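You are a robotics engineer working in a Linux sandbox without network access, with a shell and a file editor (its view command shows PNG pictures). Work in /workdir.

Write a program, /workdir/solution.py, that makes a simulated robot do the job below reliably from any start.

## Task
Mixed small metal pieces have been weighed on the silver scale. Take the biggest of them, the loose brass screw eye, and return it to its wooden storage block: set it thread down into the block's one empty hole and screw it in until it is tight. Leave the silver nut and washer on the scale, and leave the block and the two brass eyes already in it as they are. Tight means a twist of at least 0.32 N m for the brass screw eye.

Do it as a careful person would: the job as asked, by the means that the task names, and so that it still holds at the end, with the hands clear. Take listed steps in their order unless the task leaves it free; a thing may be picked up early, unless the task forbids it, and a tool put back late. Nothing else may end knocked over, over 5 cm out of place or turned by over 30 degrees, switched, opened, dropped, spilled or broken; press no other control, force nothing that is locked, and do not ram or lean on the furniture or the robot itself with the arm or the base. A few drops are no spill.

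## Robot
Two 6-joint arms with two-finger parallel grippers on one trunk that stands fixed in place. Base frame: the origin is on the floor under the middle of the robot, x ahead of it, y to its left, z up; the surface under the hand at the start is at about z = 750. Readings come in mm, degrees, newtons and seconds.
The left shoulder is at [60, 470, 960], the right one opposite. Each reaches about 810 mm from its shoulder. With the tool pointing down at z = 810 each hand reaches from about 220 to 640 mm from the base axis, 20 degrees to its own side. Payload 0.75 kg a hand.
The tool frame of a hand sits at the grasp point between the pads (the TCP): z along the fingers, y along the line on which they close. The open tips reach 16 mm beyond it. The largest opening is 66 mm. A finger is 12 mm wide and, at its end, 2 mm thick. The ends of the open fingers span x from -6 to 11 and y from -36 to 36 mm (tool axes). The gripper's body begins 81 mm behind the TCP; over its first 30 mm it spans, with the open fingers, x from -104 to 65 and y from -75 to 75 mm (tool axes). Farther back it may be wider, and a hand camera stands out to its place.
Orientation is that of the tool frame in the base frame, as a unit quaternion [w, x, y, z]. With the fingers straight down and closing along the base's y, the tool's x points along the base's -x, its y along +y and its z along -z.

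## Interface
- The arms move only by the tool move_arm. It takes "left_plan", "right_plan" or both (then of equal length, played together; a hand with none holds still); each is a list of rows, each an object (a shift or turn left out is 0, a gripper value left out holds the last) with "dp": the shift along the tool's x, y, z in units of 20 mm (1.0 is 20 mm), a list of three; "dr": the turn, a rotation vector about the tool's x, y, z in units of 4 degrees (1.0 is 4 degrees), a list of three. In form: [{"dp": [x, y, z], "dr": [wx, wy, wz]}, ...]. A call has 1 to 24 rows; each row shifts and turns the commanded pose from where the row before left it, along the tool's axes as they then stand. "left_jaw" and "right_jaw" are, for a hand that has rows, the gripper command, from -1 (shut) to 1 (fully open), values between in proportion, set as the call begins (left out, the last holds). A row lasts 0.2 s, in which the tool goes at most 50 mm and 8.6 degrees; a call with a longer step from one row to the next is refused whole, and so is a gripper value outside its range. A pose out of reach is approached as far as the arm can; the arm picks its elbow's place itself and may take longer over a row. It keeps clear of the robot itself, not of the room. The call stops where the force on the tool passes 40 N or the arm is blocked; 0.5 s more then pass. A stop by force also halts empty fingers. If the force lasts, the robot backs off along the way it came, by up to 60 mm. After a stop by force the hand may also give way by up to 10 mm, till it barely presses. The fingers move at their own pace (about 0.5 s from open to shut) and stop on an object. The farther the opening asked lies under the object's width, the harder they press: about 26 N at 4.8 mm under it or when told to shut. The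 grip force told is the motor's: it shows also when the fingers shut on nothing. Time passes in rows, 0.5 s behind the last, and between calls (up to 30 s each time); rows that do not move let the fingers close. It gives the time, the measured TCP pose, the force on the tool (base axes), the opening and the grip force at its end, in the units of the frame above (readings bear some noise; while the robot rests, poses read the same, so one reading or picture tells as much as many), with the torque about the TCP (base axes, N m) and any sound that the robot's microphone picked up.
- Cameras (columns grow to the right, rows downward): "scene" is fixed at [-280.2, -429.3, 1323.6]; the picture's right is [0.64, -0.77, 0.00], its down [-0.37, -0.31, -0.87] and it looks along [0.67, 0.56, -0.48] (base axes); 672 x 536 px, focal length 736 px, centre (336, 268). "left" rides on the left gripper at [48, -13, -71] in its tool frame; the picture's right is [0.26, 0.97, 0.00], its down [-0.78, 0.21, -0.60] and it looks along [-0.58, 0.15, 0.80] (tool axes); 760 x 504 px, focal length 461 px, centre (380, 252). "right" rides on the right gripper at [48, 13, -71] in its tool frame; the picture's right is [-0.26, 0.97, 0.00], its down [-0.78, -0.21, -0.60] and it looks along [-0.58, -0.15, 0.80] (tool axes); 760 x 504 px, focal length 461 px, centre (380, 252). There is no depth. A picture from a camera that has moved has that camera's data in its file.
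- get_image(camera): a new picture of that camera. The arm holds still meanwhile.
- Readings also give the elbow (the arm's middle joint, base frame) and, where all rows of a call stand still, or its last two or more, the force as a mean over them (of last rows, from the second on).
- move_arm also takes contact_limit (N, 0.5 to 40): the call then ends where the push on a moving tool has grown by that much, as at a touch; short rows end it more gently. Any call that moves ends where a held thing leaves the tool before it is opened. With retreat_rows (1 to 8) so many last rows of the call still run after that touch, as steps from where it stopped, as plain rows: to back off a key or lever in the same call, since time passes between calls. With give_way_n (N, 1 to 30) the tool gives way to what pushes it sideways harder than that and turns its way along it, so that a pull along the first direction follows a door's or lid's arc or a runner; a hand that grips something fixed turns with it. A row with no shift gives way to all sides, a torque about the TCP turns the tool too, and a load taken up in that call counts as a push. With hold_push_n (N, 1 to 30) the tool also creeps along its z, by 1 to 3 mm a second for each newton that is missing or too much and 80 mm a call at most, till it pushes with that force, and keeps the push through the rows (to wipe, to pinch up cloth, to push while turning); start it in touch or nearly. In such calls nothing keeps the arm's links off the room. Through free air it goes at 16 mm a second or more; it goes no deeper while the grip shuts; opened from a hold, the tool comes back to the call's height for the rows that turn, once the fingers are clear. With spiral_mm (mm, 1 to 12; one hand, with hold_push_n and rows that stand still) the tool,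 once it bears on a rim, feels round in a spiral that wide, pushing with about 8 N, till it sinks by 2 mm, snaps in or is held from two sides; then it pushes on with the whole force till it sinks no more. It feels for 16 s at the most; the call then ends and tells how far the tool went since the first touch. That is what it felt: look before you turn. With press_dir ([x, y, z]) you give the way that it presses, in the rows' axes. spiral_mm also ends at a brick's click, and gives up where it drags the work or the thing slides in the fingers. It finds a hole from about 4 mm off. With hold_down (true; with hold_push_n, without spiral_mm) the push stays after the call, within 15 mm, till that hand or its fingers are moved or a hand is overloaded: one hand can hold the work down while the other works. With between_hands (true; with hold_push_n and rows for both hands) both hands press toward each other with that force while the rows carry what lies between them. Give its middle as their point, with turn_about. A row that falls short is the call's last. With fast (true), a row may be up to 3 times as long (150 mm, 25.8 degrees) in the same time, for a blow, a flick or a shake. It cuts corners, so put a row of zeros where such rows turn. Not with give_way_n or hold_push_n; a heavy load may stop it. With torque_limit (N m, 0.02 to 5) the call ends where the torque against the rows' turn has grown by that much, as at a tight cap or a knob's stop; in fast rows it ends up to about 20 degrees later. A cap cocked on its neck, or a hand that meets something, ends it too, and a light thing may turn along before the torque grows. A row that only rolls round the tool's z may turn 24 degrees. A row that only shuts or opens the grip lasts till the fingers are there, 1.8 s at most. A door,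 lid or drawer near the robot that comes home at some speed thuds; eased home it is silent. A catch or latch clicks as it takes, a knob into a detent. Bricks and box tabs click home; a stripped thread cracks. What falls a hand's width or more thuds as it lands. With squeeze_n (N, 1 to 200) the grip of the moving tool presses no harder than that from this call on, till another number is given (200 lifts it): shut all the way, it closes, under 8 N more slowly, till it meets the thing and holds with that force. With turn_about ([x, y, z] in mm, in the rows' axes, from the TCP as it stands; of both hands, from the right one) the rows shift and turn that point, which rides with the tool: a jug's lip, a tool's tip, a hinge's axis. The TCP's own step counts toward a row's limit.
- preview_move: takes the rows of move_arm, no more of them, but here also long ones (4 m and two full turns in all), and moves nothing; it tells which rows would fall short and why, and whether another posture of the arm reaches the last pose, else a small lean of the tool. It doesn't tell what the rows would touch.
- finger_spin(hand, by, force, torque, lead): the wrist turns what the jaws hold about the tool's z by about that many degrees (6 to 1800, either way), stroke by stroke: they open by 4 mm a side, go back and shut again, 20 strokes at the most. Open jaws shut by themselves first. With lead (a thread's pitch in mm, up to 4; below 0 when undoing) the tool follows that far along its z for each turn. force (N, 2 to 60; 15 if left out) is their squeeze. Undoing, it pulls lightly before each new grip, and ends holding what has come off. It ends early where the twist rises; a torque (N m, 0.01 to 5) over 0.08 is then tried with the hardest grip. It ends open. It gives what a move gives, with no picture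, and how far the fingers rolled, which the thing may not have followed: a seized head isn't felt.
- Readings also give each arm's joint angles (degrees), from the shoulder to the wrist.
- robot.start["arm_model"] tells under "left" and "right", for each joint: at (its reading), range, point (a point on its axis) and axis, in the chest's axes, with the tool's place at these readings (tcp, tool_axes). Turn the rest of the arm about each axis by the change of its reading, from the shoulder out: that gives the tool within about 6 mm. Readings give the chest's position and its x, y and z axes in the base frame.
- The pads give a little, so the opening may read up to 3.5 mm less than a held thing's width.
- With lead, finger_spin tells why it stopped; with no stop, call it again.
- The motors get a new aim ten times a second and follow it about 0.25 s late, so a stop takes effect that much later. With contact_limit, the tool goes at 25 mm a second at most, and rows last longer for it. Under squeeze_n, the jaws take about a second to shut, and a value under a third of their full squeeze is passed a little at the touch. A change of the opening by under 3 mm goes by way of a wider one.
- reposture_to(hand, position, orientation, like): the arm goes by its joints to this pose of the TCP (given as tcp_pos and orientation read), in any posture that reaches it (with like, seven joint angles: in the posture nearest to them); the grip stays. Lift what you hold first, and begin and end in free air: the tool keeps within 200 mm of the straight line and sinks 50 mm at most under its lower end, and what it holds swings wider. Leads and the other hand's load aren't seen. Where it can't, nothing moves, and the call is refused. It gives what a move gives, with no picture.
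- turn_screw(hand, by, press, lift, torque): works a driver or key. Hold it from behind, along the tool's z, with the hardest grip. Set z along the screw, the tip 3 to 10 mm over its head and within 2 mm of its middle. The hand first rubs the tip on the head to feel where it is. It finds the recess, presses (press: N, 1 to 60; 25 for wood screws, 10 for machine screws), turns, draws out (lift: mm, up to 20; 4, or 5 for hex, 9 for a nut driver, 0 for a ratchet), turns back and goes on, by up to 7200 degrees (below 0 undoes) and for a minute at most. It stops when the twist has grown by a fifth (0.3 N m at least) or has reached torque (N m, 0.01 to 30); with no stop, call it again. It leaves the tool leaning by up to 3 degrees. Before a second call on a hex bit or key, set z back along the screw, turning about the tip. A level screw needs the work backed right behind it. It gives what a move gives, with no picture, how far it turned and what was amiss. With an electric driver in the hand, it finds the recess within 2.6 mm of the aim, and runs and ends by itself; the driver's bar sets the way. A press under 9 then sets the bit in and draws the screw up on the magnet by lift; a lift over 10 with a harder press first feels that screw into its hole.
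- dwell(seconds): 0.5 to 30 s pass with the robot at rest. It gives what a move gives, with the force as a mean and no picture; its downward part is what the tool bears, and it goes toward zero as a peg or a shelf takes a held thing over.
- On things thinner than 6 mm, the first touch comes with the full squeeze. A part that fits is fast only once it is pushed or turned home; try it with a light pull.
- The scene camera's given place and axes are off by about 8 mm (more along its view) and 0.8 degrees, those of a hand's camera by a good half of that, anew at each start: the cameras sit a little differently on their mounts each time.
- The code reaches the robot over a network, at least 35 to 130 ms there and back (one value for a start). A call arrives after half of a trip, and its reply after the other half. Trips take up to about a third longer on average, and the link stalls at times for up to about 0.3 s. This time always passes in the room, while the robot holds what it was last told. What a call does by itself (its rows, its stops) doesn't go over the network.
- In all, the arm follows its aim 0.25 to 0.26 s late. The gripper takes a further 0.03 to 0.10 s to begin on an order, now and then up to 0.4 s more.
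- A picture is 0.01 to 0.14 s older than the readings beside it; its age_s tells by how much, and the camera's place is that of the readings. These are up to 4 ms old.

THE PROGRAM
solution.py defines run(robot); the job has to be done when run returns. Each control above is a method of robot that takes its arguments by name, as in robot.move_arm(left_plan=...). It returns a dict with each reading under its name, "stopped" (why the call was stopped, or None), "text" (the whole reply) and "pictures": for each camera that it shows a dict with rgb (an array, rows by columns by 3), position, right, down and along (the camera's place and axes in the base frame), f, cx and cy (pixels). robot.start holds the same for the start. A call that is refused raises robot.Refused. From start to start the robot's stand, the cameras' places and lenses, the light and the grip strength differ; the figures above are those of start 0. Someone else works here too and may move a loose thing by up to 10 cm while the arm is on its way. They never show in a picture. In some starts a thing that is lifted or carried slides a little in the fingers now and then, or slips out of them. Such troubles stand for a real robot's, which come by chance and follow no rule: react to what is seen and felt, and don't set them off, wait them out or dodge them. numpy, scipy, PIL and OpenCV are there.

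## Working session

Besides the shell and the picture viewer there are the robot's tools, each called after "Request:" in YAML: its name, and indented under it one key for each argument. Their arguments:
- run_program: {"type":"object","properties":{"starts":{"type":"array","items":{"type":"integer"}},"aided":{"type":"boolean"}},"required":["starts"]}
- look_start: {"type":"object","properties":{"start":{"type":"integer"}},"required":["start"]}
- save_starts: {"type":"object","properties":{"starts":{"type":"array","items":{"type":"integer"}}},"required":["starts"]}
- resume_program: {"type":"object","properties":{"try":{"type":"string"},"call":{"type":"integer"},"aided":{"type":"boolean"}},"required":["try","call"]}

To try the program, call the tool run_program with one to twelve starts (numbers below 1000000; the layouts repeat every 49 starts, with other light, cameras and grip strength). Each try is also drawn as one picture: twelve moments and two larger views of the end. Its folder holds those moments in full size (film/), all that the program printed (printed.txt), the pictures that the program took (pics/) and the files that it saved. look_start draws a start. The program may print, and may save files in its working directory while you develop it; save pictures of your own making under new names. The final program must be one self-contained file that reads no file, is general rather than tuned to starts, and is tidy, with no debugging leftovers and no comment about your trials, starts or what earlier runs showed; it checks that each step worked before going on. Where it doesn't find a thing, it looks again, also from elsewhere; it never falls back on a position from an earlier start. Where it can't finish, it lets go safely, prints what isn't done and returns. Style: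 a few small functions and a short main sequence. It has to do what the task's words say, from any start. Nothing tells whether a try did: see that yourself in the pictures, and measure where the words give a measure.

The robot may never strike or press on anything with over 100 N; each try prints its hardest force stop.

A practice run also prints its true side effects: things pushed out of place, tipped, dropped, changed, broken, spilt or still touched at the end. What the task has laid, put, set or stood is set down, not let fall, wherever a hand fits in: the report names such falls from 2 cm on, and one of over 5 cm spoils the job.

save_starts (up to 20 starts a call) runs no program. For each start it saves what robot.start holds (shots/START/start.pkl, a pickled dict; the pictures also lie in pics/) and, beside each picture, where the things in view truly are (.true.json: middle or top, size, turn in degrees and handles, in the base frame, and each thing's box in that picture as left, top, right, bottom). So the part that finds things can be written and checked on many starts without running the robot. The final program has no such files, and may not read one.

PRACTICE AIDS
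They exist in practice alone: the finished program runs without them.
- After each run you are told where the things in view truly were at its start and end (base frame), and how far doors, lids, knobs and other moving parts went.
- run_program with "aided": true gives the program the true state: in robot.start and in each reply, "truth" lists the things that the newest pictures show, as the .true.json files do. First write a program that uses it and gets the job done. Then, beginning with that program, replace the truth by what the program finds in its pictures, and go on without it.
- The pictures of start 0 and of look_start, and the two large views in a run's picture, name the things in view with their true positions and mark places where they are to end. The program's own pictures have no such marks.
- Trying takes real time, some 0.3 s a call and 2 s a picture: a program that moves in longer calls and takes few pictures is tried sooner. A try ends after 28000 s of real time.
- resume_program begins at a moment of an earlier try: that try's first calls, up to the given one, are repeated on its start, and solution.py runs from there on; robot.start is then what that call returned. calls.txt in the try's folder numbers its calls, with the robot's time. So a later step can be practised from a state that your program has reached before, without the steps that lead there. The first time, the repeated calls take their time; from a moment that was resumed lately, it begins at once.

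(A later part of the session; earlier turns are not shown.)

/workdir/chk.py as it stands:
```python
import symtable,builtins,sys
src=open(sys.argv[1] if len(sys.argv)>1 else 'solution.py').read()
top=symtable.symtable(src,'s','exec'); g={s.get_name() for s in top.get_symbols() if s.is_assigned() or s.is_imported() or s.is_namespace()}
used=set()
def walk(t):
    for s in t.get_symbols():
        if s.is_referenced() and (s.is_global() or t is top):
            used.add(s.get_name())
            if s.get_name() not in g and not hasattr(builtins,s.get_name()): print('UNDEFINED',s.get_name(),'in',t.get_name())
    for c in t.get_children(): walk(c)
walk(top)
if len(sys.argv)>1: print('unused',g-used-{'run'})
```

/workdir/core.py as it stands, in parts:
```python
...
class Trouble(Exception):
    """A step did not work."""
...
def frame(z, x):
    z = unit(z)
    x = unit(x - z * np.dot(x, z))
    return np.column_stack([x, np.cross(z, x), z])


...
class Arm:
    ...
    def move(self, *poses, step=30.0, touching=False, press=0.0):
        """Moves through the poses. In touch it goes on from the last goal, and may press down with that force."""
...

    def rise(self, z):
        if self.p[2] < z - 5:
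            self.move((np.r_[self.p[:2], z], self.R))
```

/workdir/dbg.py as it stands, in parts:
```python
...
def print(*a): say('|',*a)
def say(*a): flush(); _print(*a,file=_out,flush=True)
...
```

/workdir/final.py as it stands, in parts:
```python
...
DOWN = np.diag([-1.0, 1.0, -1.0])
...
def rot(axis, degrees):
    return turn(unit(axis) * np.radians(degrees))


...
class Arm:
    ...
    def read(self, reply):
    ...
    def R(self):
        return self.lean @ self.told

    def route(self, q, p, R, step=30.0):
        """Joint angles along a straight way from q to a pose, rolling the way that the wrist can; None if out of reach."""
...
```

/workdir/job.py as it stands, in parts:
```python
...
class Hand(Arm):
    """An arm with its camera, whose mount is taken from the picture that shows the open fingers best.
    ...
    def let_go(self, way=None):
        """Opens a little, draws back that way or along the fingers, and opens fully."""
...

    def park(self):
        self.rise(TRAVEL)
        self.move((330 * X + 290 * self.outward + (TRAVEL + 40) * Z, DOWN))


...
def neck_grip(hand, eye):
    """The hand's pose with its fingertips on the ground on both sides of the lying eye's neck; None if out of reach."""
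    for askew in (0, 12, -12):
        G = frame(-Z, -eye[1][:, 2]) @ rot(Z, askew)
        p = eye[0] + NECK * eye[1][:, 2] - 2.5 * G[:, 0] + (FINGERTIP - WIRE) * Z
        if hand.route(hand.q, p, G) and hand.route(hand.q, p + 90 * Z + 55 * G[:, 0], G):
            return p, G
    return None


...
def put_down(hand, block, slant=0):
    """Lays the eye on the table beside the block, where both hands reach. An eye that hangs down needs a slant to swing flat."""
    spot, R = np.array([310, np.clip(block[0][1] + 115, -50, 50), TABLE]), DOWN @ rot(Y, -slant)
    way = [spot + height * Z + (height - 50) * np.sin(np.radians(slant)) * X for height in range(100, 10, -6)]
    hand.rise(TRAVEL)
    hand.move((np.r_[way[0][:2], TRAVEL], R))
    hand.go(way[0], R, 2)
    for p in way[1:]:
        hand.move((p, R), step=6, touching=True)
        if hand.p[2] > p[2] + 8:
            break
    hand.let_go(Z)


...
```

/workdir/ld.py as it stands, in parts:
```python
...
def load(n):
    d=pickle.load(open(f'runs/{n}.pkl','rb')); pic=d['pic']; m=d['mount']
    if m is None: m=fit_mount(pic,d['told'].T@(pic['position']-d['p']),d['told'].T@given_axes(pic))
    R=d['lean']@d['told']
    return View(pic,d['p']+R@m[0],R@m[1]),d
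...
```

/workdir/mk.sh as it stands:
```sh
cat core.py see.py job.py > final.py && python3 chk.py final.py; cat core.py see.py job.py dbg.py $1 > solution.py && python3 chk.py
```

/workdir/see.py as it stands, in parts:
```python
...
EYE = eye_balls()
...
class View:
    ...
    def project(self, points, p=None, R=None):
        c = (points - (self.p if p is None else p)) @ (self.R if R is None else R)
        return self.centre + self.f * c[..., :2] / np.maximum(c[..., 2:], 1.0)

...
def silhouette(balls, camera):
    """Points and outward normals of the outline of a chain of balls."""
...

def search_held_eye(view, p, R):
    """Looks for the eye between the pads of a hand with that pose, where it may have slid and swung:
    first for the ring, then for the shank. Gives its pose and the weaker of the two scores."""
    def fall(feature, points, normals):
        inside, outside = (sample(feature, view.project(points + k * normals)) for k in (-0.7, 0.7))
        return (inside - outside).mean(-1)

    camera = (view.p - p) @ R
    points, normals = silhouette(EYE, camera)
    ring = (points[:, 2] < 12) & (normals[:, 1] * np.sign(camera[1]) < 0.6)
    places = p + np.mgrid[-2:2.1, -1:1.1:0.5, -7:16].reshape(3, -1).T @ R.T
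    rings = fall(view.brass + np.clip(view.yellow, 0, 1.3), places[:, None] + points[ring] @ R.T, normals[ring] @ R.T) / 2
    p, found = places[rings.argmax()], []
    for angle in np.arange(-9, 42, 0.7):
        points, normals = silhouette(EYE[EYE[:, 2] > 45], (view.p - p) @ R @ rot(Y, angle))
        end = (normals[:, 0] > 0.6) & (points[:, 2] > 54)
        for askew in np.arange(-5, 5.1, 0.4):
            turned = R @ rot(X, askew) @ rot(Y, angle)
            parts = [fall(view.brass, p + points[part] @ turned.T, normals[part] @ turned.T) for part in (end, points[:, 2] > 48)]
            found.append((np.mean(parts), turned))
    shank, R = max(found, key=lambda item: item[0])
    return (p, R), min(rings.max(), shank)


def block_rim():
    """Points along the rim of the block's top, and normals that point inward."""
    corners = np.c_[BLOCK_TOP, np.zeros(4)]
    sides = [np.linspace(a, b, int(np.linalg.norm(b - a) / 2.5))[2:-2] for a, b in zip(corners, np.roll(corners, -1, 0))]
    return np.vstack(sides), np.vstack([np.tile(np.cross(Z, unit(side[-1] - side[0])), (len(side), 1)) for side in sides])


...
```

View /workdir/v/m.png

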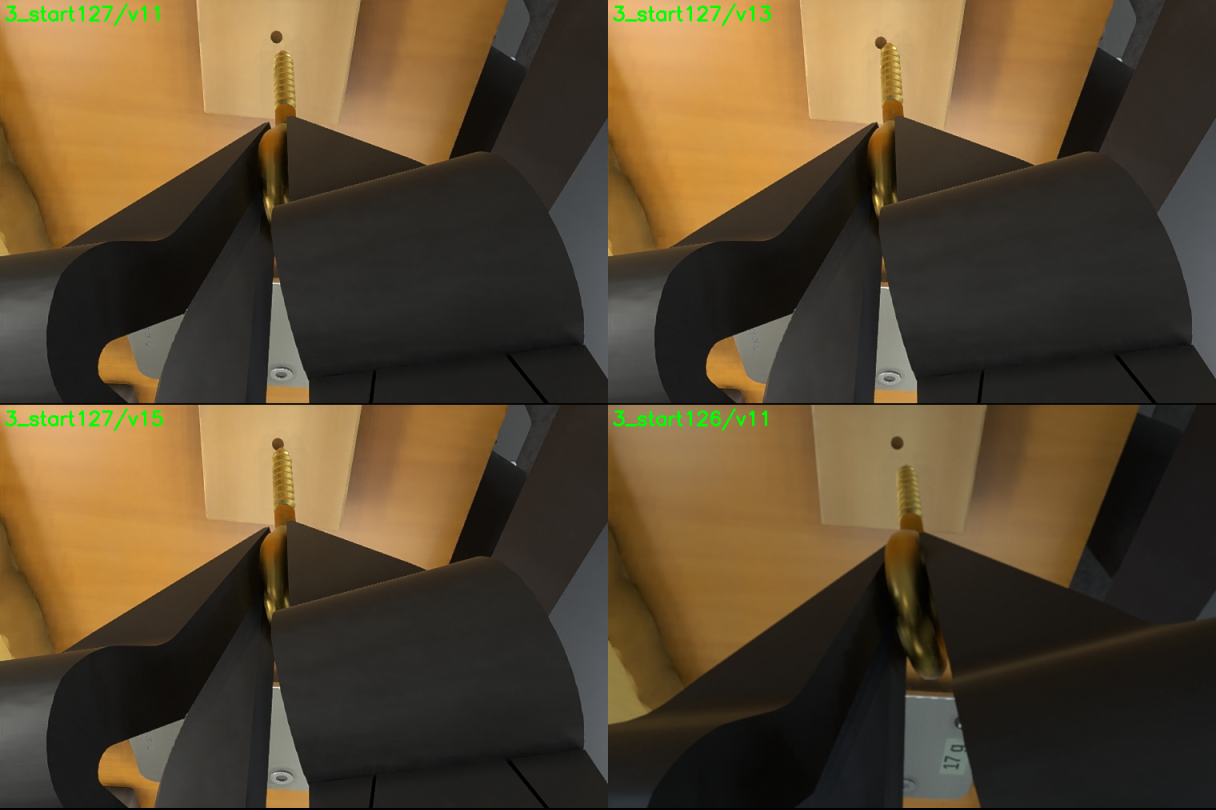

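```bash
cd /workdir && cat ld.py; cat > t9.py <<'EOF'
exec(open('ld.py').read())
import sys,glob,inspect as I
src=open('see.py').read(); s=src[src.index('def search_held_eye'):src.index('def block_rim')].replace('min(rings.max(), shank)','(rings.max(), shank)')
exec(s)
ims=[]
for n in sys.argv[1:]:
    v,d=load(n); R=d['lean']@d['told']; (p,Re),sc=search_held_eye(v,d['p'],R)
    print(n,np.round(sc,2),'f',round(v.f),'mount',d['mount'][0].round(1),'off',((p-d['p'])@R).round(1),'z',(R.T@Re[:,2]).round(2))
    pts,nr=silhouette(EYE,(v.p-p)@Re); uv=v.project(p+pts@Re.T); c=uv.mean(0).astype(int)
    k=3; x0,y0=c[0]-50,20
    def crop(a): return cv2.resize(a[y0:y0+280,x0:x0+100],None,fx=k,fy=k,interpolation=cv2.INTER_CUBIC)
    im=crop(v.rgb).copy()
    ring=(pts[:,2]<12)&(nr[:,1]*np.sign(((v.p-p)@Re)[1])<0.6)
    for (u,w),r in zip(uv,ring): cv2.circle(im,(int((u-x0)*k),int((w-y0)*k)),1,(255,0,0) if r else (0,255,0),-1)
    f=crop(np.clip((v.brass+np.clip(v.yellow,0,1.3))*110,0,255).astype('u1'))
    ims+= [im,np.dstack([f]*3)]
cv2.imwrite('v/m.png',np.hstack(ims)[...,::-1])
EOF
python3 t9.py 043_start127/v11 043_start127/v15
```

```text
import pickle,glob,time,sys,os
exec(open('core.py').read()); exec(open('see.py' if os.path.exists('see.py') else 'vis.py').read())
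np.set_printoptions(linewidth=220, suppress=True, precision=2)
def load(n):
    d=pickle.load(open(f'runs/{n}.pkl','rb')); pic=d['pic']; m=d['mount']
    if m is None: m=fit_mount(pic,d['told'].T@(pic['position']-d['p']),d['told'].T@given_axes(pic))
    R=d['lean']@d['told']
    return View(pic,d['p']+R@m[0],R@m[1]),d
def grid(ims,cols,sc=1,name='v/m.png'):
    ims=[np.dstack([i]*3) if i.ndim==2 else i for i in ims]; ims=[np.clip(i*255,0,255).astype('u1') if i.dtype!=np.uint8 else i for i in ims]
    while len(ims)%cols: ims.append(ims[0]*0)
    W=np.vstack([np.hstack(ims[i:i+cols]) for i in range(0,len(ims),cols)])
    cv2.imwrite(name,cv2.resize(W,None,fx=sc,fy=sc,interpolation=cv2.INTER_AREA)[...,::-1])
def dots(im,v,pts,col=(255,0,255),r=14):
    for u in v.project(pts):
        if abs(u).max()<3000: cv2.circle(im,tuple(np.round((u-.5)*16).astype(int).tolist()),r,col,-1,cv2.LINE_AA,4)
def draw_eye(im,v,pose):
    p,R=pose; dots(im,v,p+silhouette(EYE,(v.p-p)@R)[0]@R.T,(0,0,255))
def draw_block(im,v,pose):
    p,R=pose; dots(im,v,p+np.vstack([block_rim()[0],silhouette(STANDING_EYES,(v.p-p)@R)[0],[0,0,0]])@R.T)
def true_eye(d):
    e=[t for t in d['truth'] if 'brass' in t['name'] and t['centre'][2]!=804]
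    return (e[0]['centre'],e[0]['yaw'],e[0]['tilt']) if e else None
def given_axes(picture):
    return Rotation.from_matrix(np.column_stack([picture[k] for k in ('right', 'down', 'along')])).as_matrix()
043_start127/v11 [0.31 0.97] f 461 mount [ 45.8  17.3 -73. ] off [-2.   0.5 -1. ] z [0.23 0.   0.97]
043_start127/v15 [0.28 0.69] f 461 mount [ 45.8  17.3 -73. ] off [-1.  1. -4.] z [0.31 0.   0.95]
```

View /workdir/v/m.png

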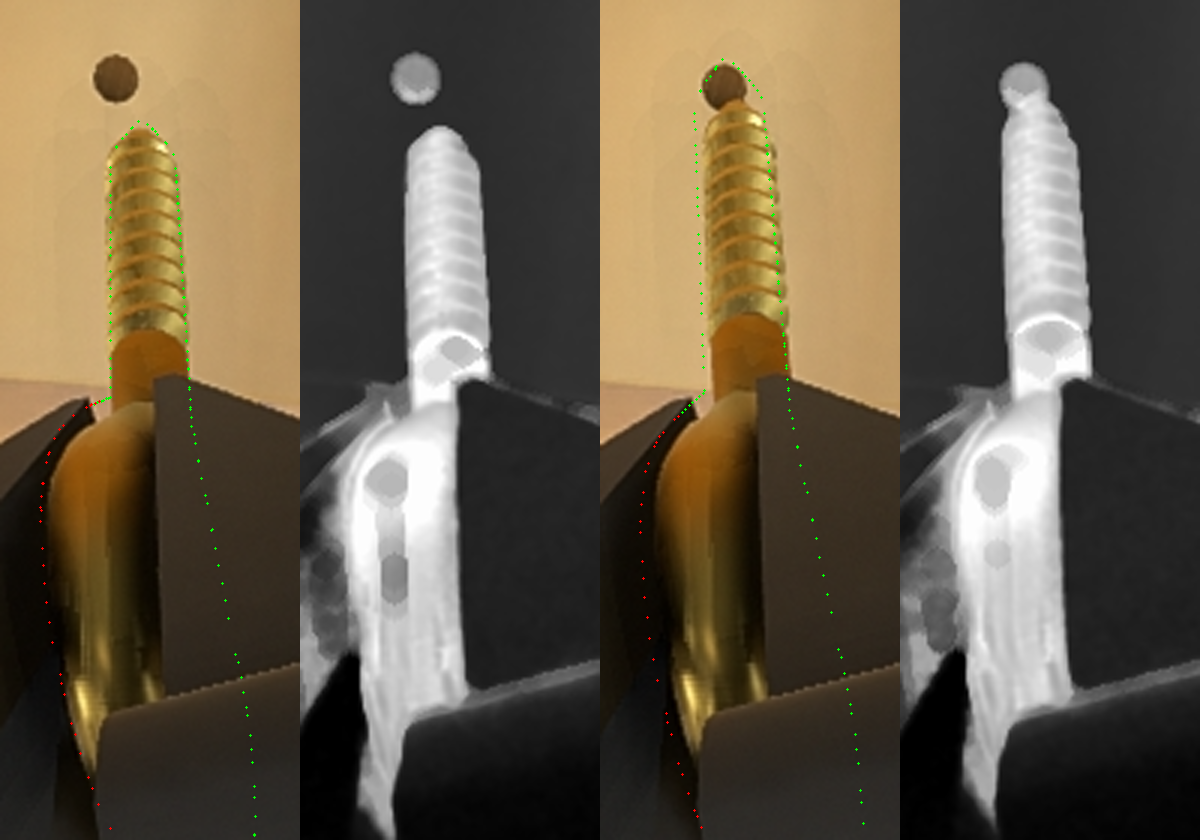

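```bash
cd /workdir && cat > t10.py <<'EOF'
exec(open('ld.py').read())
import sys,re
from multiprocessing import Pool
src=open('see.py').read(); s=src[src.index('def search_held_eye'):src.index('def block_rim')].replace('min(rings.max(), shank)','(rings.max(), shank)')
exec(s)
names=[]
for f in sorted(glob.glob('runs/03[3-9]*/dbg.txt')+glob.glob('runs/04*/dbg.txt')):
    L=[l for l in open(f).read().split('\n') if 'SAG' not in l]
    names+=[f[5:-7]+L[i-1].split()[0] for i,l in enumerate(L) if 'search_held_eye' in l and L[i-1].startswith('v')]
def one(n):
    v,d=load(n); R=d['lean']@d['told']; (p,Re),sc=search_held_eye(v,d['p'],R)
    return n,*sc,d['mount'][0][1],*((p-d['p'])@R),np.degrees(np.arccos((R.T@Re)[2,2])),d['width']
with Pool(8) as P: r=P.map(one,names)
print(len(r)); A=np.array([x[1:] for x in r])
print('ring',np.percentile(A[:,0],[0,2,10,50,90]),'shank',np.percentile(A[:,1],[0,2,10,50,90]))
for k in (1,2):
    for x in sorted(r,key=lambda x:x[k])[:14]: print(x[0],np.array(x[1:]))
    print()
print('x offsets',np.unique(A[:,3].round(),return_counts=True)); print('mount y',np.percentile(A[:,2],[0,10,50,90,100]))
EOF
nproc; time python3 t10.py
```

```text
2
314
ring [0.22 0.34 0.44 0.57 0.64] shank [0.51 0.6  0.67 0.91 0.97]
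038_start107/v30 [ 0.22  0.77 11.9  -2.    0.5  12.   16.21  5.  ]
038_start107/v21 [ 0.26  0.83 11.9  -2.    0.   -7.   22.54  5.  ]
043_start127/v15 [ 0.28  0.69 17.34 -1.    1.   -4.   18.3   4.9 ]
043_start127/v13 [ 0.29  0.51 17.34 -2.    0.5  -1.   16.21  4.9 ]
043_start127/v11 [ 0.31  0.97 17.34 -2.    0.5  -1.   13.4   4.9 ]
038_start107/v23 [ 0.32  0.85 11.9  -2.    0.   -7.   22.54  5.  ]
038_start107/v25 [ 0.33  0.84 11.9  -2.   -0.   -7.   22.54  5.  ]
038_start107/v27 [ 0.34  0.84 11.9  -2.    0.   -7.   22.54  5.  ]
038_start107/v32 [ 0.34  0.77 11.9  -2.    0.   -7.   20.48  5.  ]
038_start100/v38 [ 0.34  0.67 13.69 -0.   -0.5  15.   39.49  4.7 ]
038_start107/v29 [ 0.35  0.77 11.9  -2.    0.   -7.   19.75  5.  ]
035_start49/v11 [ 0.4   0.96 17.31  1.    1.   -7.    9.22  5.  ]
042_start107/v16 [ 0.4   0.84 11.9  -2.    0.    4.   20.4   4.9 ]
038_start100/v32 [ 0.42  0.67 13.69 -0.    0.5  10.   40.72  4.9 ]

043_start127/v13 [ 0.29  0.51 17.34 -2.    0.5  -1.   16.21  4.9 ]
043_start130/v11 [ 0.51  0.53 14.34 -0.    0.    1.   16.21  5.  ]
038_start106/v24 [ 0.57  0.54  9.7   2.   -0.    9.   41.45  2.6 ]
038_start109/v51 [ 0.64  0.58 11.    0.   -1.   12.   28.15  2.5 ]
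038_start106/v34 [ 0.62  0.58  9.7   2.   -0.5  10.   20.67  2.3 ]
038_start106/v30 [ 0.63  0.58  9.7  -0.   -1.   13.   41.45  2.3 ]
038_start100/v26 [ 0.47  0.59 13.69 -2.    0.5   4.   40.    5.2 ]
038_start100/v27 [ 0.53  0.6  13.69 -1.    0.5   4.   41.43  5.2 ]
042_start107/v26 [ 0.55  0.6  11.9  -2.    0.    6.   41.4   4.9 ]
038_start106/v29 [ 0.62  0.61  9.7  -0.   -1.   13.   41.45  2.3 ]
036_start100/v12 [ 0.55  0.61 13.69 -1.    1.    0.   22.57  5.4 ]
038_start106/v33 [ 0.59  0.61  9.7  -0.   -1.   14.   40.73  2.3 ]
042_start107/v29 [ 0.53  0.62 11.9   0.    0.5   4.   41.4   4.9 ]
038_start106/v28 [ 0.61  0.62  9.7  -0.   -1.   13.   41.45  2.3 ]

x offsets (array([-2., -1., -0.,  1.,  2.]), array([71, 46, 61, 63, 73]))
mount y [ 6.77  7.92 11.71 14.45 18.58]
real	2m56.656s
user	5m41.175s
sys	0m5.768s
```

```bash
cd /workdir && cat > t11.py <<'EOF'
exec(open('ld.py').read()); exec(open('job.py').read())
class Rb: start=pickle.load(open('shots/0/start.pkl','rb'))
for side in ('left','right'):
    h=Hand(Rb,side); print(side,np.degrees(h.limits[2]))
    for z,R in ((767,DOWN),(860,DOWN),(935,DOWN),(935,DOWN@rot(Y,-35)),(800,DOWN@rot(Y,-35))):
        row=[]
        for y in (90,50,20,0,-20,-35,-50,-70,-90):
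            r=h.route(h.q,np.array([335 if R is not DOWN else 310,y*h.outward[1],z]),R); row.append(None if r is None else int(np.degrees(r[-1][2])))
        print(z,R is DOWN,row)
EOF
python3 t11.py
```

```text
left [  3. 177.]
767 True [93, 83, 74, 68, 60, 54, 46, 32, None]
860 True [90, 80, 71, 64, 56, 49, 40, 21, None]
935 True [84, 73, 63, 55, 46, 37, 22, None, None]
935 False [99, 89, 80, 74, 67, 61, 55, 44, 28]
800 False [105, 95, 87, 81, 74, 69, 63, 54, 43]
right [  3. 177.]
767 True [93, 83, 74, 68, 60, 54, 46, 32, None]
860 True [90, 80, 71, 64, 56, 49, 40, 21, None]
935 True [84, 73, 63, 55, 46, 37, 22, None, None]
935 False [99, 89, 80, 74, 67, 61, 55, 44, 28]
800 False [105, 95, 87, 81, 74, 69, 63, 54, 43]
```

```bash
cd /workdir && python3 - <<'EOF'
s=open('see.py').read()
a="normals[ring] @ R.T) / 2\n"; assert a in s; s=s.replace(a,"normals[ring] @ R.T)\n")
open('see.py','w').write(s)
s=open('core.py').read()
a='''
    def rise(self, z):
        if self.p[2] < z - 5:
            self.move((np.r_[self.p[:2], z], self.R))
'''
assert a in s; s=s.replace(a,'')
open('core.py','w').write(s)
s=open('job.py').read()
a='''    def park(self):
'''
b='''    def rise(self, z):
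        """Goes straight up to that height, or slanting toward its own side where that is out of reach."""
        if self.p[2] < z - 5:
            p = np.r_[self.p[:2], z]
            self.move((p if self.route(self.q, p, self.R) else p + 60 * self.outward, self.R))

    def park(self):
'''
assert a in s; s=s.replace(a,b)
a='''        if hand.route(hand.q, p, G) and hand.route(hand.q, p + 90 * Z + 55 * G[:, 0], G):
'''
b='''        if all(hand.route(hand.q, p + way, G) for way in (-35 * hand.outward, 90 * Z + 55 * G[:, 0])):
'''
assert a in s; s=s.replace(a,b)
a='115, -50, 50)'; assert a in s; s=s.replace(a,'115, -25, 45)')
open('job.py','w').write(s)
EOF
cat > exp24.py <<'EOF'
_line_up=line_up; CNT=[0]
def line_up(hand):
    CNT[0]+=1
    if CNT[0] in (1,2,3,4,5,6): raise Trouble('injected')
    return _line_up(hand)
_screw=screw_in
def screw_in(hand,*a):
    say('| started',a); hand.let_go(); raise KeyError
EOF
sh mk.sh exp24.py; cat > t12.py <<'EOF'
exec(open('ld.py').read()); exec(open('job.py').read())
class Rb: start=pickle.load(open('shots/0/start.pkl','rb'))
for side in ('left','right'):
  h=Hand(Rb,side)
  for x in (230,310,390):
    print(side,x,[next((y for y in range(-90,100,5) if neck_grip(h,(np.array([x,y*h.outward[1],753.]),frame(rot(Z,a)[:,0],rot(Z,a)[:,1])))),None) for a in range(0,360,45)])
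EOF
python3 t12.py
```

```text
unused set()
left 230 [-55, -85, -90, -90, -75, -45, -30, -30]
left 310 [-15, -50, -60, -60, -50, -20, 0, 5]
left 390 [35, 0, -15, -10, -15, 20, 45, 55]
right 230 [-55, -30, -30, -45, -75, -90, -90, -85]
right 310 [-15, 5, 0, -20, -50, -60, -60, -50]
right 390 [35, 55, 45, 20, -15, -10, -15, 0]
```

```bash
cd /workdir && sed -i 's/(-35 \* hand.outward, 90/(-25 * hand.outward, 90/; s/np.array(\[310, np.clip(block\[0\]\[1\] + 115, -25, 45)/np.array([300, np.clip(block[0][1] + 115, -20, 45)/' job.py && grep -n "115, -20\|-25 \* hand" job.py && python3 t12.py && sh mk.sh exp24.py
```

```text
90:        if all(hand.route(hand.q, p + way, G) for way in (-25 * hand.outward, 90 * Z + 55 * G[:, 0])):
117:    spot, R = np.array([300, np.clip(block[0][1] + 115, -20, 45), TABLE]), DOWN @ rot(Y, -slant)
left 230 [-65, -90, -90, -90, -85, -55, -40, -40]
left 310 [-25, -60, -60, -60, -60, -30, -10, -5]
left 390 [25, -10, -15, -10, -25, 10, 35, 45]
right 230 [-65, -40, -40, -55, -85, -90, -90, -90]
right 310 [-25, -5, -10, -30, -60, -60, -60, -60]
right 390 [25, 45, 35, 10, -25, -10, -15, -10]
unused set()
```

Request:
run_program:
  starts: [127,125,128,126,113,107]
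  aided: true

```text
start 127: the program ran to its end; ended at 439 s after 290 calls; force stops 0; side effects: none; picture: runs/044_start127/film.png
truly, at the start (base frame, mm): test block middle [310.0, -230.0, 772.0], turned -90.0 degrees; parts scale tare button middle [244.0, 55.0, 769.0], slid to -0.0 (shut 0.0, open 2.0); brass screw eye middle [330.0, 91.0, 771.0], turned -95.0 degrees; parts scale middle [330.0, 110.0, 759.0], turned -90.0 degrees; brass screw eye middle [310.0, -230.0, 804.0], turned -90.0 degrees; washer middle [290.0, 165.0, 769.0], turned -90.0 degrees; nut middle [390.0, 150.0, 772.0], turned -90.0 degrees; brass screw eye middle [310.0, -290.0, 804.0], turned -90.0 degrees; spring clamp middle [647.0, -60.0, 796.0], turned 60.0 degrees; clamp lever middle [662.0, -67.0, 796.0], turned to -0.0 degrees (shut 0.0, open 27.0); screw eye middle [646.0, -167.0, 793.0], turned -75.0 degrees
truly, at the end (base frame, mm): test block middle [309.0, -227.0, 772.0], turned -90.0 degrees; brass screw eye middle [309.0, -167.0, 836.0], turned -160.0 degrees; brass screw eye middle [309.0, -227.0, 804.0], turned -90.0 degrees; brass screw eye middle [309.0, -287.0, 804.0], turned -90.0 degrees; washer middle [290.0, 165.0, 769.0], turned -90.0 degrees; nut middle [390.0, 150.0, 772.0], turned -90.0 degrees; parts scale middle [330.0, 110.0, 759.0], turned -90.0 degrees; parts scale tare button middle [244.0, 55.0, 769.0], slid to -0.0 (shut 0.0, open 2.0); screw eye middle [646.0, -167.0, 793.0], turned -75.0 degrees; spring clamp middle [647.0, -60.0, 796.0], turned 60.0 degrees; clamp lever middle [662.0, -67.0, 796.0], turned to -0.0 degrees (shut 0.0, open 27.0); foam pad middle [685.0, -92.0, 770.0]; spring clamp middle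 [708.0, -166.0, 796.0], turned 1.0 degrees; clamp lever middle [709.0, -182.0, 796.0], turned to -0.0 degrees (shut 0.0, open 27.0)
truly, parts that move: parts scale tare button slides from 0 (shut) to 2 (open) mm: -0 at the start, -0 to -0 on the way, -0 at the end; clamp lever turns from 0 (shut) to 27 (open) degrees: -0 at the start, -0 to -0 on the way, -0 at the end; clamp lever turns from 0 (shut) to 27 (open) degrees: -0 at the start, -0 to -0 on the way, -0 at the end; clamp lever turns from 0 (shut) to 27 (open) degrees: -0 at the start, -0 to -0 on the way, -0 at the end

start 125: the program ran to its end; ended at 403 s after 259 calls; force stops 0; side effects: none; picture: runs/044_start125/film.png
truly, at the start (base frame, mm): test block middle [310.0, -230.0, 772.0], turned -90.0 degrees; brass screw eye middle [330.0, 91.0, 771.0], turned -95.0 degrees; brass screw eye middle [310.0, -290.0, 804.0], turned -90.0 degrees; parts scale middle [330.0, 110.0, 759.0], turned -90.0 degrees; parts scale tare button middle [244.0, 55.0, 769.0], slid to -0.0 (shut 0.0, open 2.0); nut middle [390.0, 150.0, 772.0], turned -90.0 degrees; brass screw eye middle [310.0, -230.0, 804.0], turned -90.0 degrees; washer middle [290.0, 165.0, 769.0], turned -90.0 degrees; spring clamp middle [647.0, -60.0, 796.0], turned 60.0 degrees; clamp lever middle [662.0, -67.0, 796.0], turned to -0.0 degrees (shut 0.0, open 27.0); screw eye middle [646.0, -167.0, 793.0], turned -75.0 degrees; clamp tray middle [512.0, 310.0, 766.0], turned -90.0 degrees; foam pad middle [685.0, -92.0, 770.0]
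truly, at the end (base frame, mm): test block middle [312.0, -230.0, 772.0], turned -92.0 degrees; brass screw eye middle [313.0, -170.0, 836.0], turned -164.0 degrees; brass screw eye middle [312.0, -230.0, 804.0], turned -92.0 degrees; brass screw eye middle [310.0, -290.0, 804.0], turned -92.0 degrees; washer middle [290.0, 165.0, 769.0], turned -90.0 degrees; nut middle [390.0, 150.0, 772.0], turned -90.0 degrees; parts scale middle [330.0, 110.0, 759.0], turned -90.0 degrees; clamp tray middle [512.0, 310.0, 766.0], turned -90.0 degrees; parts scale tare button middle [244.0, 55.0, 769.0], slid to -0.0 (shut 0.0, open 2.0); eye tray middle [512.0, 465.0, 766.0], turned -90.0 degrees; screw eye middle [646.0, -167.0, 793.0], turned -75.0 degrees; spring clamp middle [647.0, -60.0, 796.0], turned 60.0 degrees; clamp lever middle [662.0, -67.0, 796.0], turned to -0.0 degrees (shut 0.0, open 27.0); foam pad middle [685.0, -92.0, 770.0]; spring clamp middle [708.0, -166.0, 796.0], turned 1.0 degrees; clamp lever middle [709.0, -182.0, 796.0], turned to -0.0 degrees (shut 0.0, open 27.0)
truly, parts that move: parts scale tare button slides from 0 (shut) to 2 (open) mm: -0 at the start, -0 to -0 on the way, -0 at the end; clamp lever turns from 0 (shut) to 27 (open) degrees: -0 at the start, -0 to -0 on the way, -0 at the end; clamp lever turns from 0 (shut) to 27 (open) degrees: -0 at the start, -0 to -0 on the way, -0 at the end; clamp lever turns from 0 (shut) to 27 (open) degrees: -0 at the start, -0 to -0 on the way, -0 at the end

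start 128: the program ran to its end; ended at 386 s after 248 calls; force stops 0; side effects: none; picture: runs/044_start128/film.png
truly, at the start (base frame, mm): test block middle [310.0, -180.0, 772.0], turned -90.0 degrees; brass screw eye middle [310.0, -240.0, 804.0], turned -90.0 degrees; brass screw eye middle [310.0, -180.0, 804.0], turned -90.0 degrees; parts scale tare button middle [244.0, 105.0, 769.0], slid to -0.0 (shut 0.0, open 2.0); brass screw eye middle [330.0, 141.0, 771.0], turned -95.0 degrees; parts scale middle [330.0, 160.0, 759.0], turned -90.0 degrees; washer middle [290.0, 215.0, 769.0], turned -90.0 degrees; nut middle [390.0, 200.0, 772.0], turned -90.0 degrees; screw eye middle [646.0, -117.0, 793.0], turned -75.0 degrees; spring clamp middle [647.0, -10.0, 796.0], turned 60.0 degrees
truly, at the end (base frame, mm): test block middle [311.0, -182.0, 772.0], turned -90.0 degrees; brass screw eye middle [311.0, -122.0, 837.0], turned -170.0 degrees; brass screw eye middle [311.0, -182.0, 804.0], turned -90.0 degrees; brass screw eye middle [311.0, -242.0, 804.0], turned -90.0 degrees; washer middle [290.0, 215.0, 769.0], turned -90.0 degrees; nut middle [390.0, 200.0, 772.0], turned -90.0 degrees; parts scale middle [330.0, 160.0, 759.0], turned -90.0 degrees; parts scale tare button middle [244.0, 105.0, 769.0], slid to -0.0 (shut 0.0, open 2.0); clamp tray middle [512.0, 360.0, 766.0], turned -90.0 degrees; screw eye middle [646.0, -117.0, 793.0], turned -75.0 degrees; spring clamp middle [647.0, -10.0, 796.0], turned 60.0 degrees; clamp lever middle [662.0, -17.0, 796.0], turned to -0.0 degrees (shut 0.0, open 27.0); foam pad middle [685.0, -42.0, 770.0]; spring clamp middle [708.0, -116.0, 796.0], turned 1.0 degrees;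 clamp lever middle [709.0, -132.0, 796.0], turned to -0.0 degrees (shut 0.0, open 27.0)
truly, parts that move: parts scale tare button slides from 0 (shut) to 2 (open) mm: -0 at the start, -0 to -0 on the way, -0 at the end; clamp lever turns from 0 (shut) to 27 (open) degrees: -0 at the start, -0 to -0 on the way, -0 at the end; clamp lever turns from 0 (shut) to 27 (open) degrees: -0 at the start, -0 to -0 on the way, -0 at the end; clamp lever turns from 0 (shut) to 27 (open) degrees: -0 at the start, -0 to -0 on the way, -0 at the end

start 126: the program ran to its end; ended at 408 s after 253 calls; force stops 0; side effects: none; picture: runs/044_start126/film.png
truly, at the start (base frame, mm): test block middle [310.0, -180.0, 772.0], turned -90.0 degrees; brass screw eye middle [310.0, -180.0, 804.0], turned -90.0 degrees; brass screw eye middle [310.0, -240.0, 804.0], turned -90.0 degrees; parts scale tare button middle [244.0, 105.0, 769.0], slid to -0.0 (shut 0.0, open 2.0); brass screw eye middle [330.0, 141.0, 771.0], turned -95.0 degrees; parts scale middle [330.0, 160.0, 759.0], turned -90.0 degrees; washer middle [290.0, 215.0, 769.0], turned -90.0 degrees; nut middle [390.0, 200.0, 772.0], turned -90.0 degrees
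truly, at the end (base frame, mm): test block middle [310.0, -177.0, 772.0], turned -90.0 degrees; brass screw eye middle [310.0, -117.0, 836.0], turned -160.0 degrees; brass screw eye middle [310.0, -177.0, 804.0], turned -90.0 degrees; brass screw eye middle [310.0, -237.0, 804.0], turned -90.0 degrees; washer middle [290.0, 215.0, 769.0], turned -90.0 degrees; nut middle [390.0, 200.0, 772.0], turned -90.0 degrees; parts scale middle [330.0, 160.0, 759.0], turned -90.0 degrees; parts scale tare button middle [244.0, 105.0, 769.0], slid to -0.0 (shut 0.0, open 2.0); clamp tray middle [512.0, 360.0, 766.0], turned -90.0 degrees; eye tray middle [512.0, 515.0, 766.0], turned -90.0 degrees; screw eye middle [646.0, -117.0, 793.0], turned -75.0 degrees; spring clamp middle [647.0, -10.0, 796.0], turned 60.0 degrees; clamp lever middle [662.0, -17.0, 796.0], turned to -0.0 degrees (shut 0.0, open 27.0); foam pad middle [685.0, -42.0, 770.0]; spring clamp middle [708.0, -116.0, 796.0], turned 1.0 degrees; clamp lever middle [709.0, -132.0, 796.0], turned to -0.0 degrees (shut 0.0, open 27.0)
truly, parts that move: parts scale tare button slides from 0 (shut) to 2 (open) mm: -0 at the start, -0 to -0 on the way, -0 at the end; capture button slides from 0 (shut) to 2 (open) mm: -0 at the start, -0 to -0 on the way, -0 at the end; clamp lever turns from 0 (shut) to 27 (open) degrees: -0 at the start, -0 to -0 on the way, -0 at the end; clamp lever turns from 0 (shut) to 27 (open) degrees: -0 at the start, -0 to -0 on the way, -0 at the end; clamp lever turns from 0 (shut) to 27 (open) degrees: -0 at the start, -0 to -0 on the way, -0 at the end

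start 113: the program ran to its end; ended at 388 s after 250 calls; force stops 0; side effects: none; picture: runs/044_start113/film.png
truly, at the start (base frame, mm): test block middle [310.0, -130.0, 772.0], turned -90.0 degrees; brass screw eye middle [310.0, -190.0, 804.0], turned -90.0 degrees; brass screw eye middle [310.0, -130.0, 804.0], turned -90.0 degrees; brass screw eye middle [330.0, 191.0, 771.0], turned -95.0 degrees; parts scale tare button middle [244.0, 155.0, 769.0], slid to -0.0 (shut 0.0, open 2.0); parts scale middle [330.0, 210.0, 759.0], turned -90.0 degrees; nut middle [390.0, 250.0, 772.0], turned -90.0 degrees; washer middle [290.0, 265.0, 769.0], turned -90.0 degrees; screw eye middle [646.0, -66.0, 793.0], turned -74.0 degrees; clamp lever middle [709.0, -82.0, 796.0], turned to -0.0 degrees (shut 0.0, open 27.0); spring clamp middle [708.0, -66.0, 796.0], turned 1.0 degrees; spring clamp middle [647.0, 41.0, 796.0], turned 60.0 degrees; clamp lever middle [662.0, 33.0, 796.0], turned to -0.0 degrees (shut 0.0, open 27.0); foam pad middle [685.0, 8.0, 770.0]; clamp tray middle [512.0, 410.0, 766.0], turned -90.0 degrees
truly, at the end (base frame, mm): test block middle [308.0, -129.0, 772.0], turned -90.0 degrees; brass screw eye middle [308.0, -69.0, 836.0], turned -164.0 degrees; brass screw eye middle [308.0, -129.0, 804.0], turned -90.0 degrees; brass screw eye middle [308.0, -189.0, 804.0], turned -90.0 degrees; washer middle [290.0, 265.0, 769.0], turned -90.0 degrees; nut middle [390.0, 250.0, 772.0], turned -90.0 degrees; parts scale middle [330.0, 210.0, 759.0], turned -90.0 degrees; parts scale tare button middle [244.0, 155.0, 769.0], slid to -0.0 (shut 0.0, open 2.0); clamp tray middle [512.0, 410.0, 766.0], turned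 -90.0 degrees; screw eye middle [646.0, -66.0, 793.0], turned -74.0 degrees; spring clamp middle [647.0, 41.0, 796.0], turned 60.0 degrees; eye tray middle [512.0, 565.0, 766.0], turned -90.0 degrees; clamp lever middle [662.0, 33.0, 796.0], turned to -0.0 degrees (shut 0.0, open 27.0); foam pad middle [685.0, 8.0, 770.0]; spring clamp middle [708.0, -66.0, 796.0], turned 1.0 degrees; clamp lever middle [709.0, -82.0, 796.0], turned to -0.0 degrees (shut 0.0, open 27.0)
truly, parts that move: parts scale tare button slides from 0 (shut) to 2 (open) mm: -0 at the start, -0 to -0 on the way, -0 at the end; clamp lever turns from 0 (shut) to 27 (open) degrees: -0 at the start, -0 to -0 on the way, -0 at the end; clamp lever turns from 0 (shut) to 27 (open) degrees: -0 at the start, -0 to -0 on the way, -0 at the end; clamp lever turns from 0 (shut) to 27 (open) degrees: -0 at the start, -0 to -0 on the way, -0 at the end

start 107: the program ran to its end; ended at 874 s after 461 calls; force stops 0; side effects: none; picture: runs/044_start107/film.png
truly, at the start (base frame, mm): test block middle [310.0, -130.0, 772.0], turned -90.0 degrees; brass screw eye middle [310.0, -190.0, 804.0], turned -90.0 degrees; brass screw eye middle [330.0, 191.0, 771.0], turned -95.0 degrees; parts scale tare button middle [244.0, 155.0, 769.0], slid to -0.0 (shut 0.0, open 2.0); brass screw eye middle [310.0, -130.0, 804.0], turned -90.0 degrees; parts scale middle [330.0, 210.0, 759.0], turned -90.0 degrees; nut middle [390.0, 250.0, 772.0], turned -90.0 degrees; washer middle [290.0, 265.0, 769.0], turned -90.0 degrees; spring clamp middle [647.0, 41.0, 796.0], turned 60.0 degrees; clamp lever middle [662.0, 33.0, 796.0], turned to -0.0 degrees (shut 0.0, open 27.0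); capture button middle [525.0, -570.0, 784.0], slid to -0.0 (shut 0.0, open 2.0); clamp tray middle [512.0, 410.0, 766.0], turned -90.0 degrees
truly, at the end (base frame, mm): test block middle [310.0, -130.0, 772.0], turned -90.0 degrees; brass screw eye middle [310.0, -190.0, 804.0], turned -90.0 degrees; washer middle [290.0, 265.0, 769.0], turned -90.0 degrees; nut middle [390.0, 250.0, 772.0], turned -90.0 degrees; brass screw eye middle [310.0, -130.0, 804.0], turned -90.0 degrees; parts scale middle [330.0, 210.0, 759.0], turned -90.0 degrees; parts scale tare button middle [244.0, 155.0, 769.0], slid to -0.0 (shut 0.0, open 2.0); clamp tray middle [512.0, 410.0, 766.0], turned -90.0 degrees; brass screw eye middle [315.0, 31.0, 761.0], turned 86.0 degrees; capture button middle [525.0, -570.0, 784.0], slid to -0.0 (shut 0.0, open 2.0); spring clamp middle [647.0, 41.0, 796.0], turned 60.0 degrees
truly, parts that move: parts scale tare button slides from 0 (shut) to 2 (open) mm: -0 at the start, -0 to -0 on the way, -0 at the end; clamp lever turns from 0 (shut) to 27 (open) degrees: -0 at the start, -0 to -0 on the way, -0 at the end; capture button slides from 0 (shut) to 2 (open) mm: -0 at the start, -0 to -0 on the way, -0 at the end; clamp lever turns from 0 (shut) to 27 (open) degrees: -0 at the start, -0 to -0 on the way, -0 at the end; clamp lever turns from 0 (shut) to 27 (open) degrees: -0 at the start, -0 to -0 on the way, -0 at the end; clamp lever turns from 0 (shut) to 27 (open) degrees: -0 at the start, -0 to -0 on the way, -0 at the end
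```

```bash
cd /workdir && for d in runs/044_*; do echo $d; grep "^|\|>> put\|>> pick\|shut\|STOP\|SOUND" $d/dbg.txt | grep -v injected | cut -c1-60 | tr '\n' ';' | sed 's/  */ /g'; echo; done
```

```text
runs/044_start107
>> pick; shut l 4.7 [331.1 199.5 782.8] [ 5.8 -6.2 -0.3]; shut r 5.3 [364.2 64.4 872.6] [-13.2 -14.8 1.2];>> put_down;>> pick; shut l 4.9 [336.4 41.1 764.2] [ 2.2 -1.6 1.1]; shut r 5.0 [359.8 61. 865.7] [14.4 15.6 -1.1];>> put_down;| Attempt 7 broke off: the loose eye is not found within rea;| Attempt 8 broke off: the loose eye is not found within rea;| Attempt 9 broke off: the loose eye is not found within rea;| Attempt 10 broke off: the loose eye is not found within re;| Attempt 11 broke off: the loose eye is not found within re;| Attempt 12 broke off: the loose eye is not found within re;| Not done: the eye is not screwed tight into the block.;
runs/044_start113
>> pick; shut l 5.1 [332.3 206.8 784.3] [ 0.3 -0.6 -0.6]; shut r 5.3 [355.7 57.9 866. ] [ 4.8 5.7 -1.2];>> put_down;>> pick; shut l 5.1 [308.1 56.8 766.6] [ 5.1 -7.7 0.2]; shut r 5.5 [356.4 57.2 869.5] [11.4 10.7 0.2];>> put_down;>> pick; shut l 4.9 [310.1 60.6 766.5] [ 2.6 -4. -0.2]; shut r 5.4 [353.7 56.7 866.9] [ 5.5 4.8 -0.4];| started (67.3, 0);
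runs/044_start125
>> pick; shut l 5.0 [329.6 110.6 785.2] [ 3. -5.1 0.5]; shut r 5.1 [347.1 60.8 861.8] [ 1. -0.7 0.2];>> put_down;>> pick; shut l 5.0 [318.3 -21.4 768. ] [-1.6 2.5 -0.5]; shut r 5.4 [350.7 59.2 865.5] [-3.5 -4.6 4. ];>> put_down;>> pick; shut l 4.7 [317.8 -20.5 767.5] [-1.3 -0.4 1.3]; shut r 5.3 [346.3 59.7 864. ] [2.4 0.9 0.5];| started (67.3, 0);
runs/044_start126
>> pick; shut l 5.0 [329.7 150.1 784.3] [ 3.4 -3.8 0.6]; shut r 5.1 [360.2 57. 871. ] [ 2.8 3.2 -0.6];>> put_down;>> pick; shut l 5.1 [301.5 -1.9 767.4] [-4.5 8.7 0.4]; shut r 5.5 [357.1 58.9 868.6] [15.3 16.9 -0.5];>> put_down;>> pick; shut l 5.2 [309.5 -3.9 766.9] [ 4.7 -11.3 1.5]; shut r 5.5 [359.4 58.8 871.4] [3.6 6.1 0. ];| started (67.3, 0);
runs/044_start127
>> pick; shut l 4.9 [337.9 102.1 783.3] [-4.4 5.7 -0.9]; shut r 5.0 [368.1 56.8 875.1] [-4.1 -3.2 -0.1];>> put_down;>> pick; shut l 4.8 [301.7 -12.6 765.4] [0. 0. 0.6]; shut r 5.0 [368.4 59.1 872.9] [15. 15.8 -0.5];>> put_down;>> pick; shut l 0.2 [313.5 -8.2 771.2] [-6.1 10.3 -0.4];| Attempt 7 broke off: the fingers missed the eye.;>> pick; shut l 4.9 [311.7 -11.5 764.6] [-0.3 -0.1 -0.2]; shut r 5.5 [369.3 60.7 873.3] [-4. -4.1 -1.2];| started (67.3, 0);
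runs/044_start128
>> pick; shut l 5.0 [326. 150.3 785. ] [ 2.8 -4.2 0.2]; shut r 5.0 [336.9 64.1 856.1] [-1. -0.1 -1.2];>> put_down;>> pick; shut l 5.1 [316. -22.3 767.9] [-1.7 3. 0.3]; shut r 5.4 [341.4 61.8 857.4] [-11.1 -15.3 3.1];>> put_down;>> pick; shut l 4.9 [315.4 -19.2 767.8] [ 7.2 -13.5 1.7]; shut r 5.1 [339.7 62.5 856.4] [12. 16.4 -1.6];| started (67.3, 0);
```

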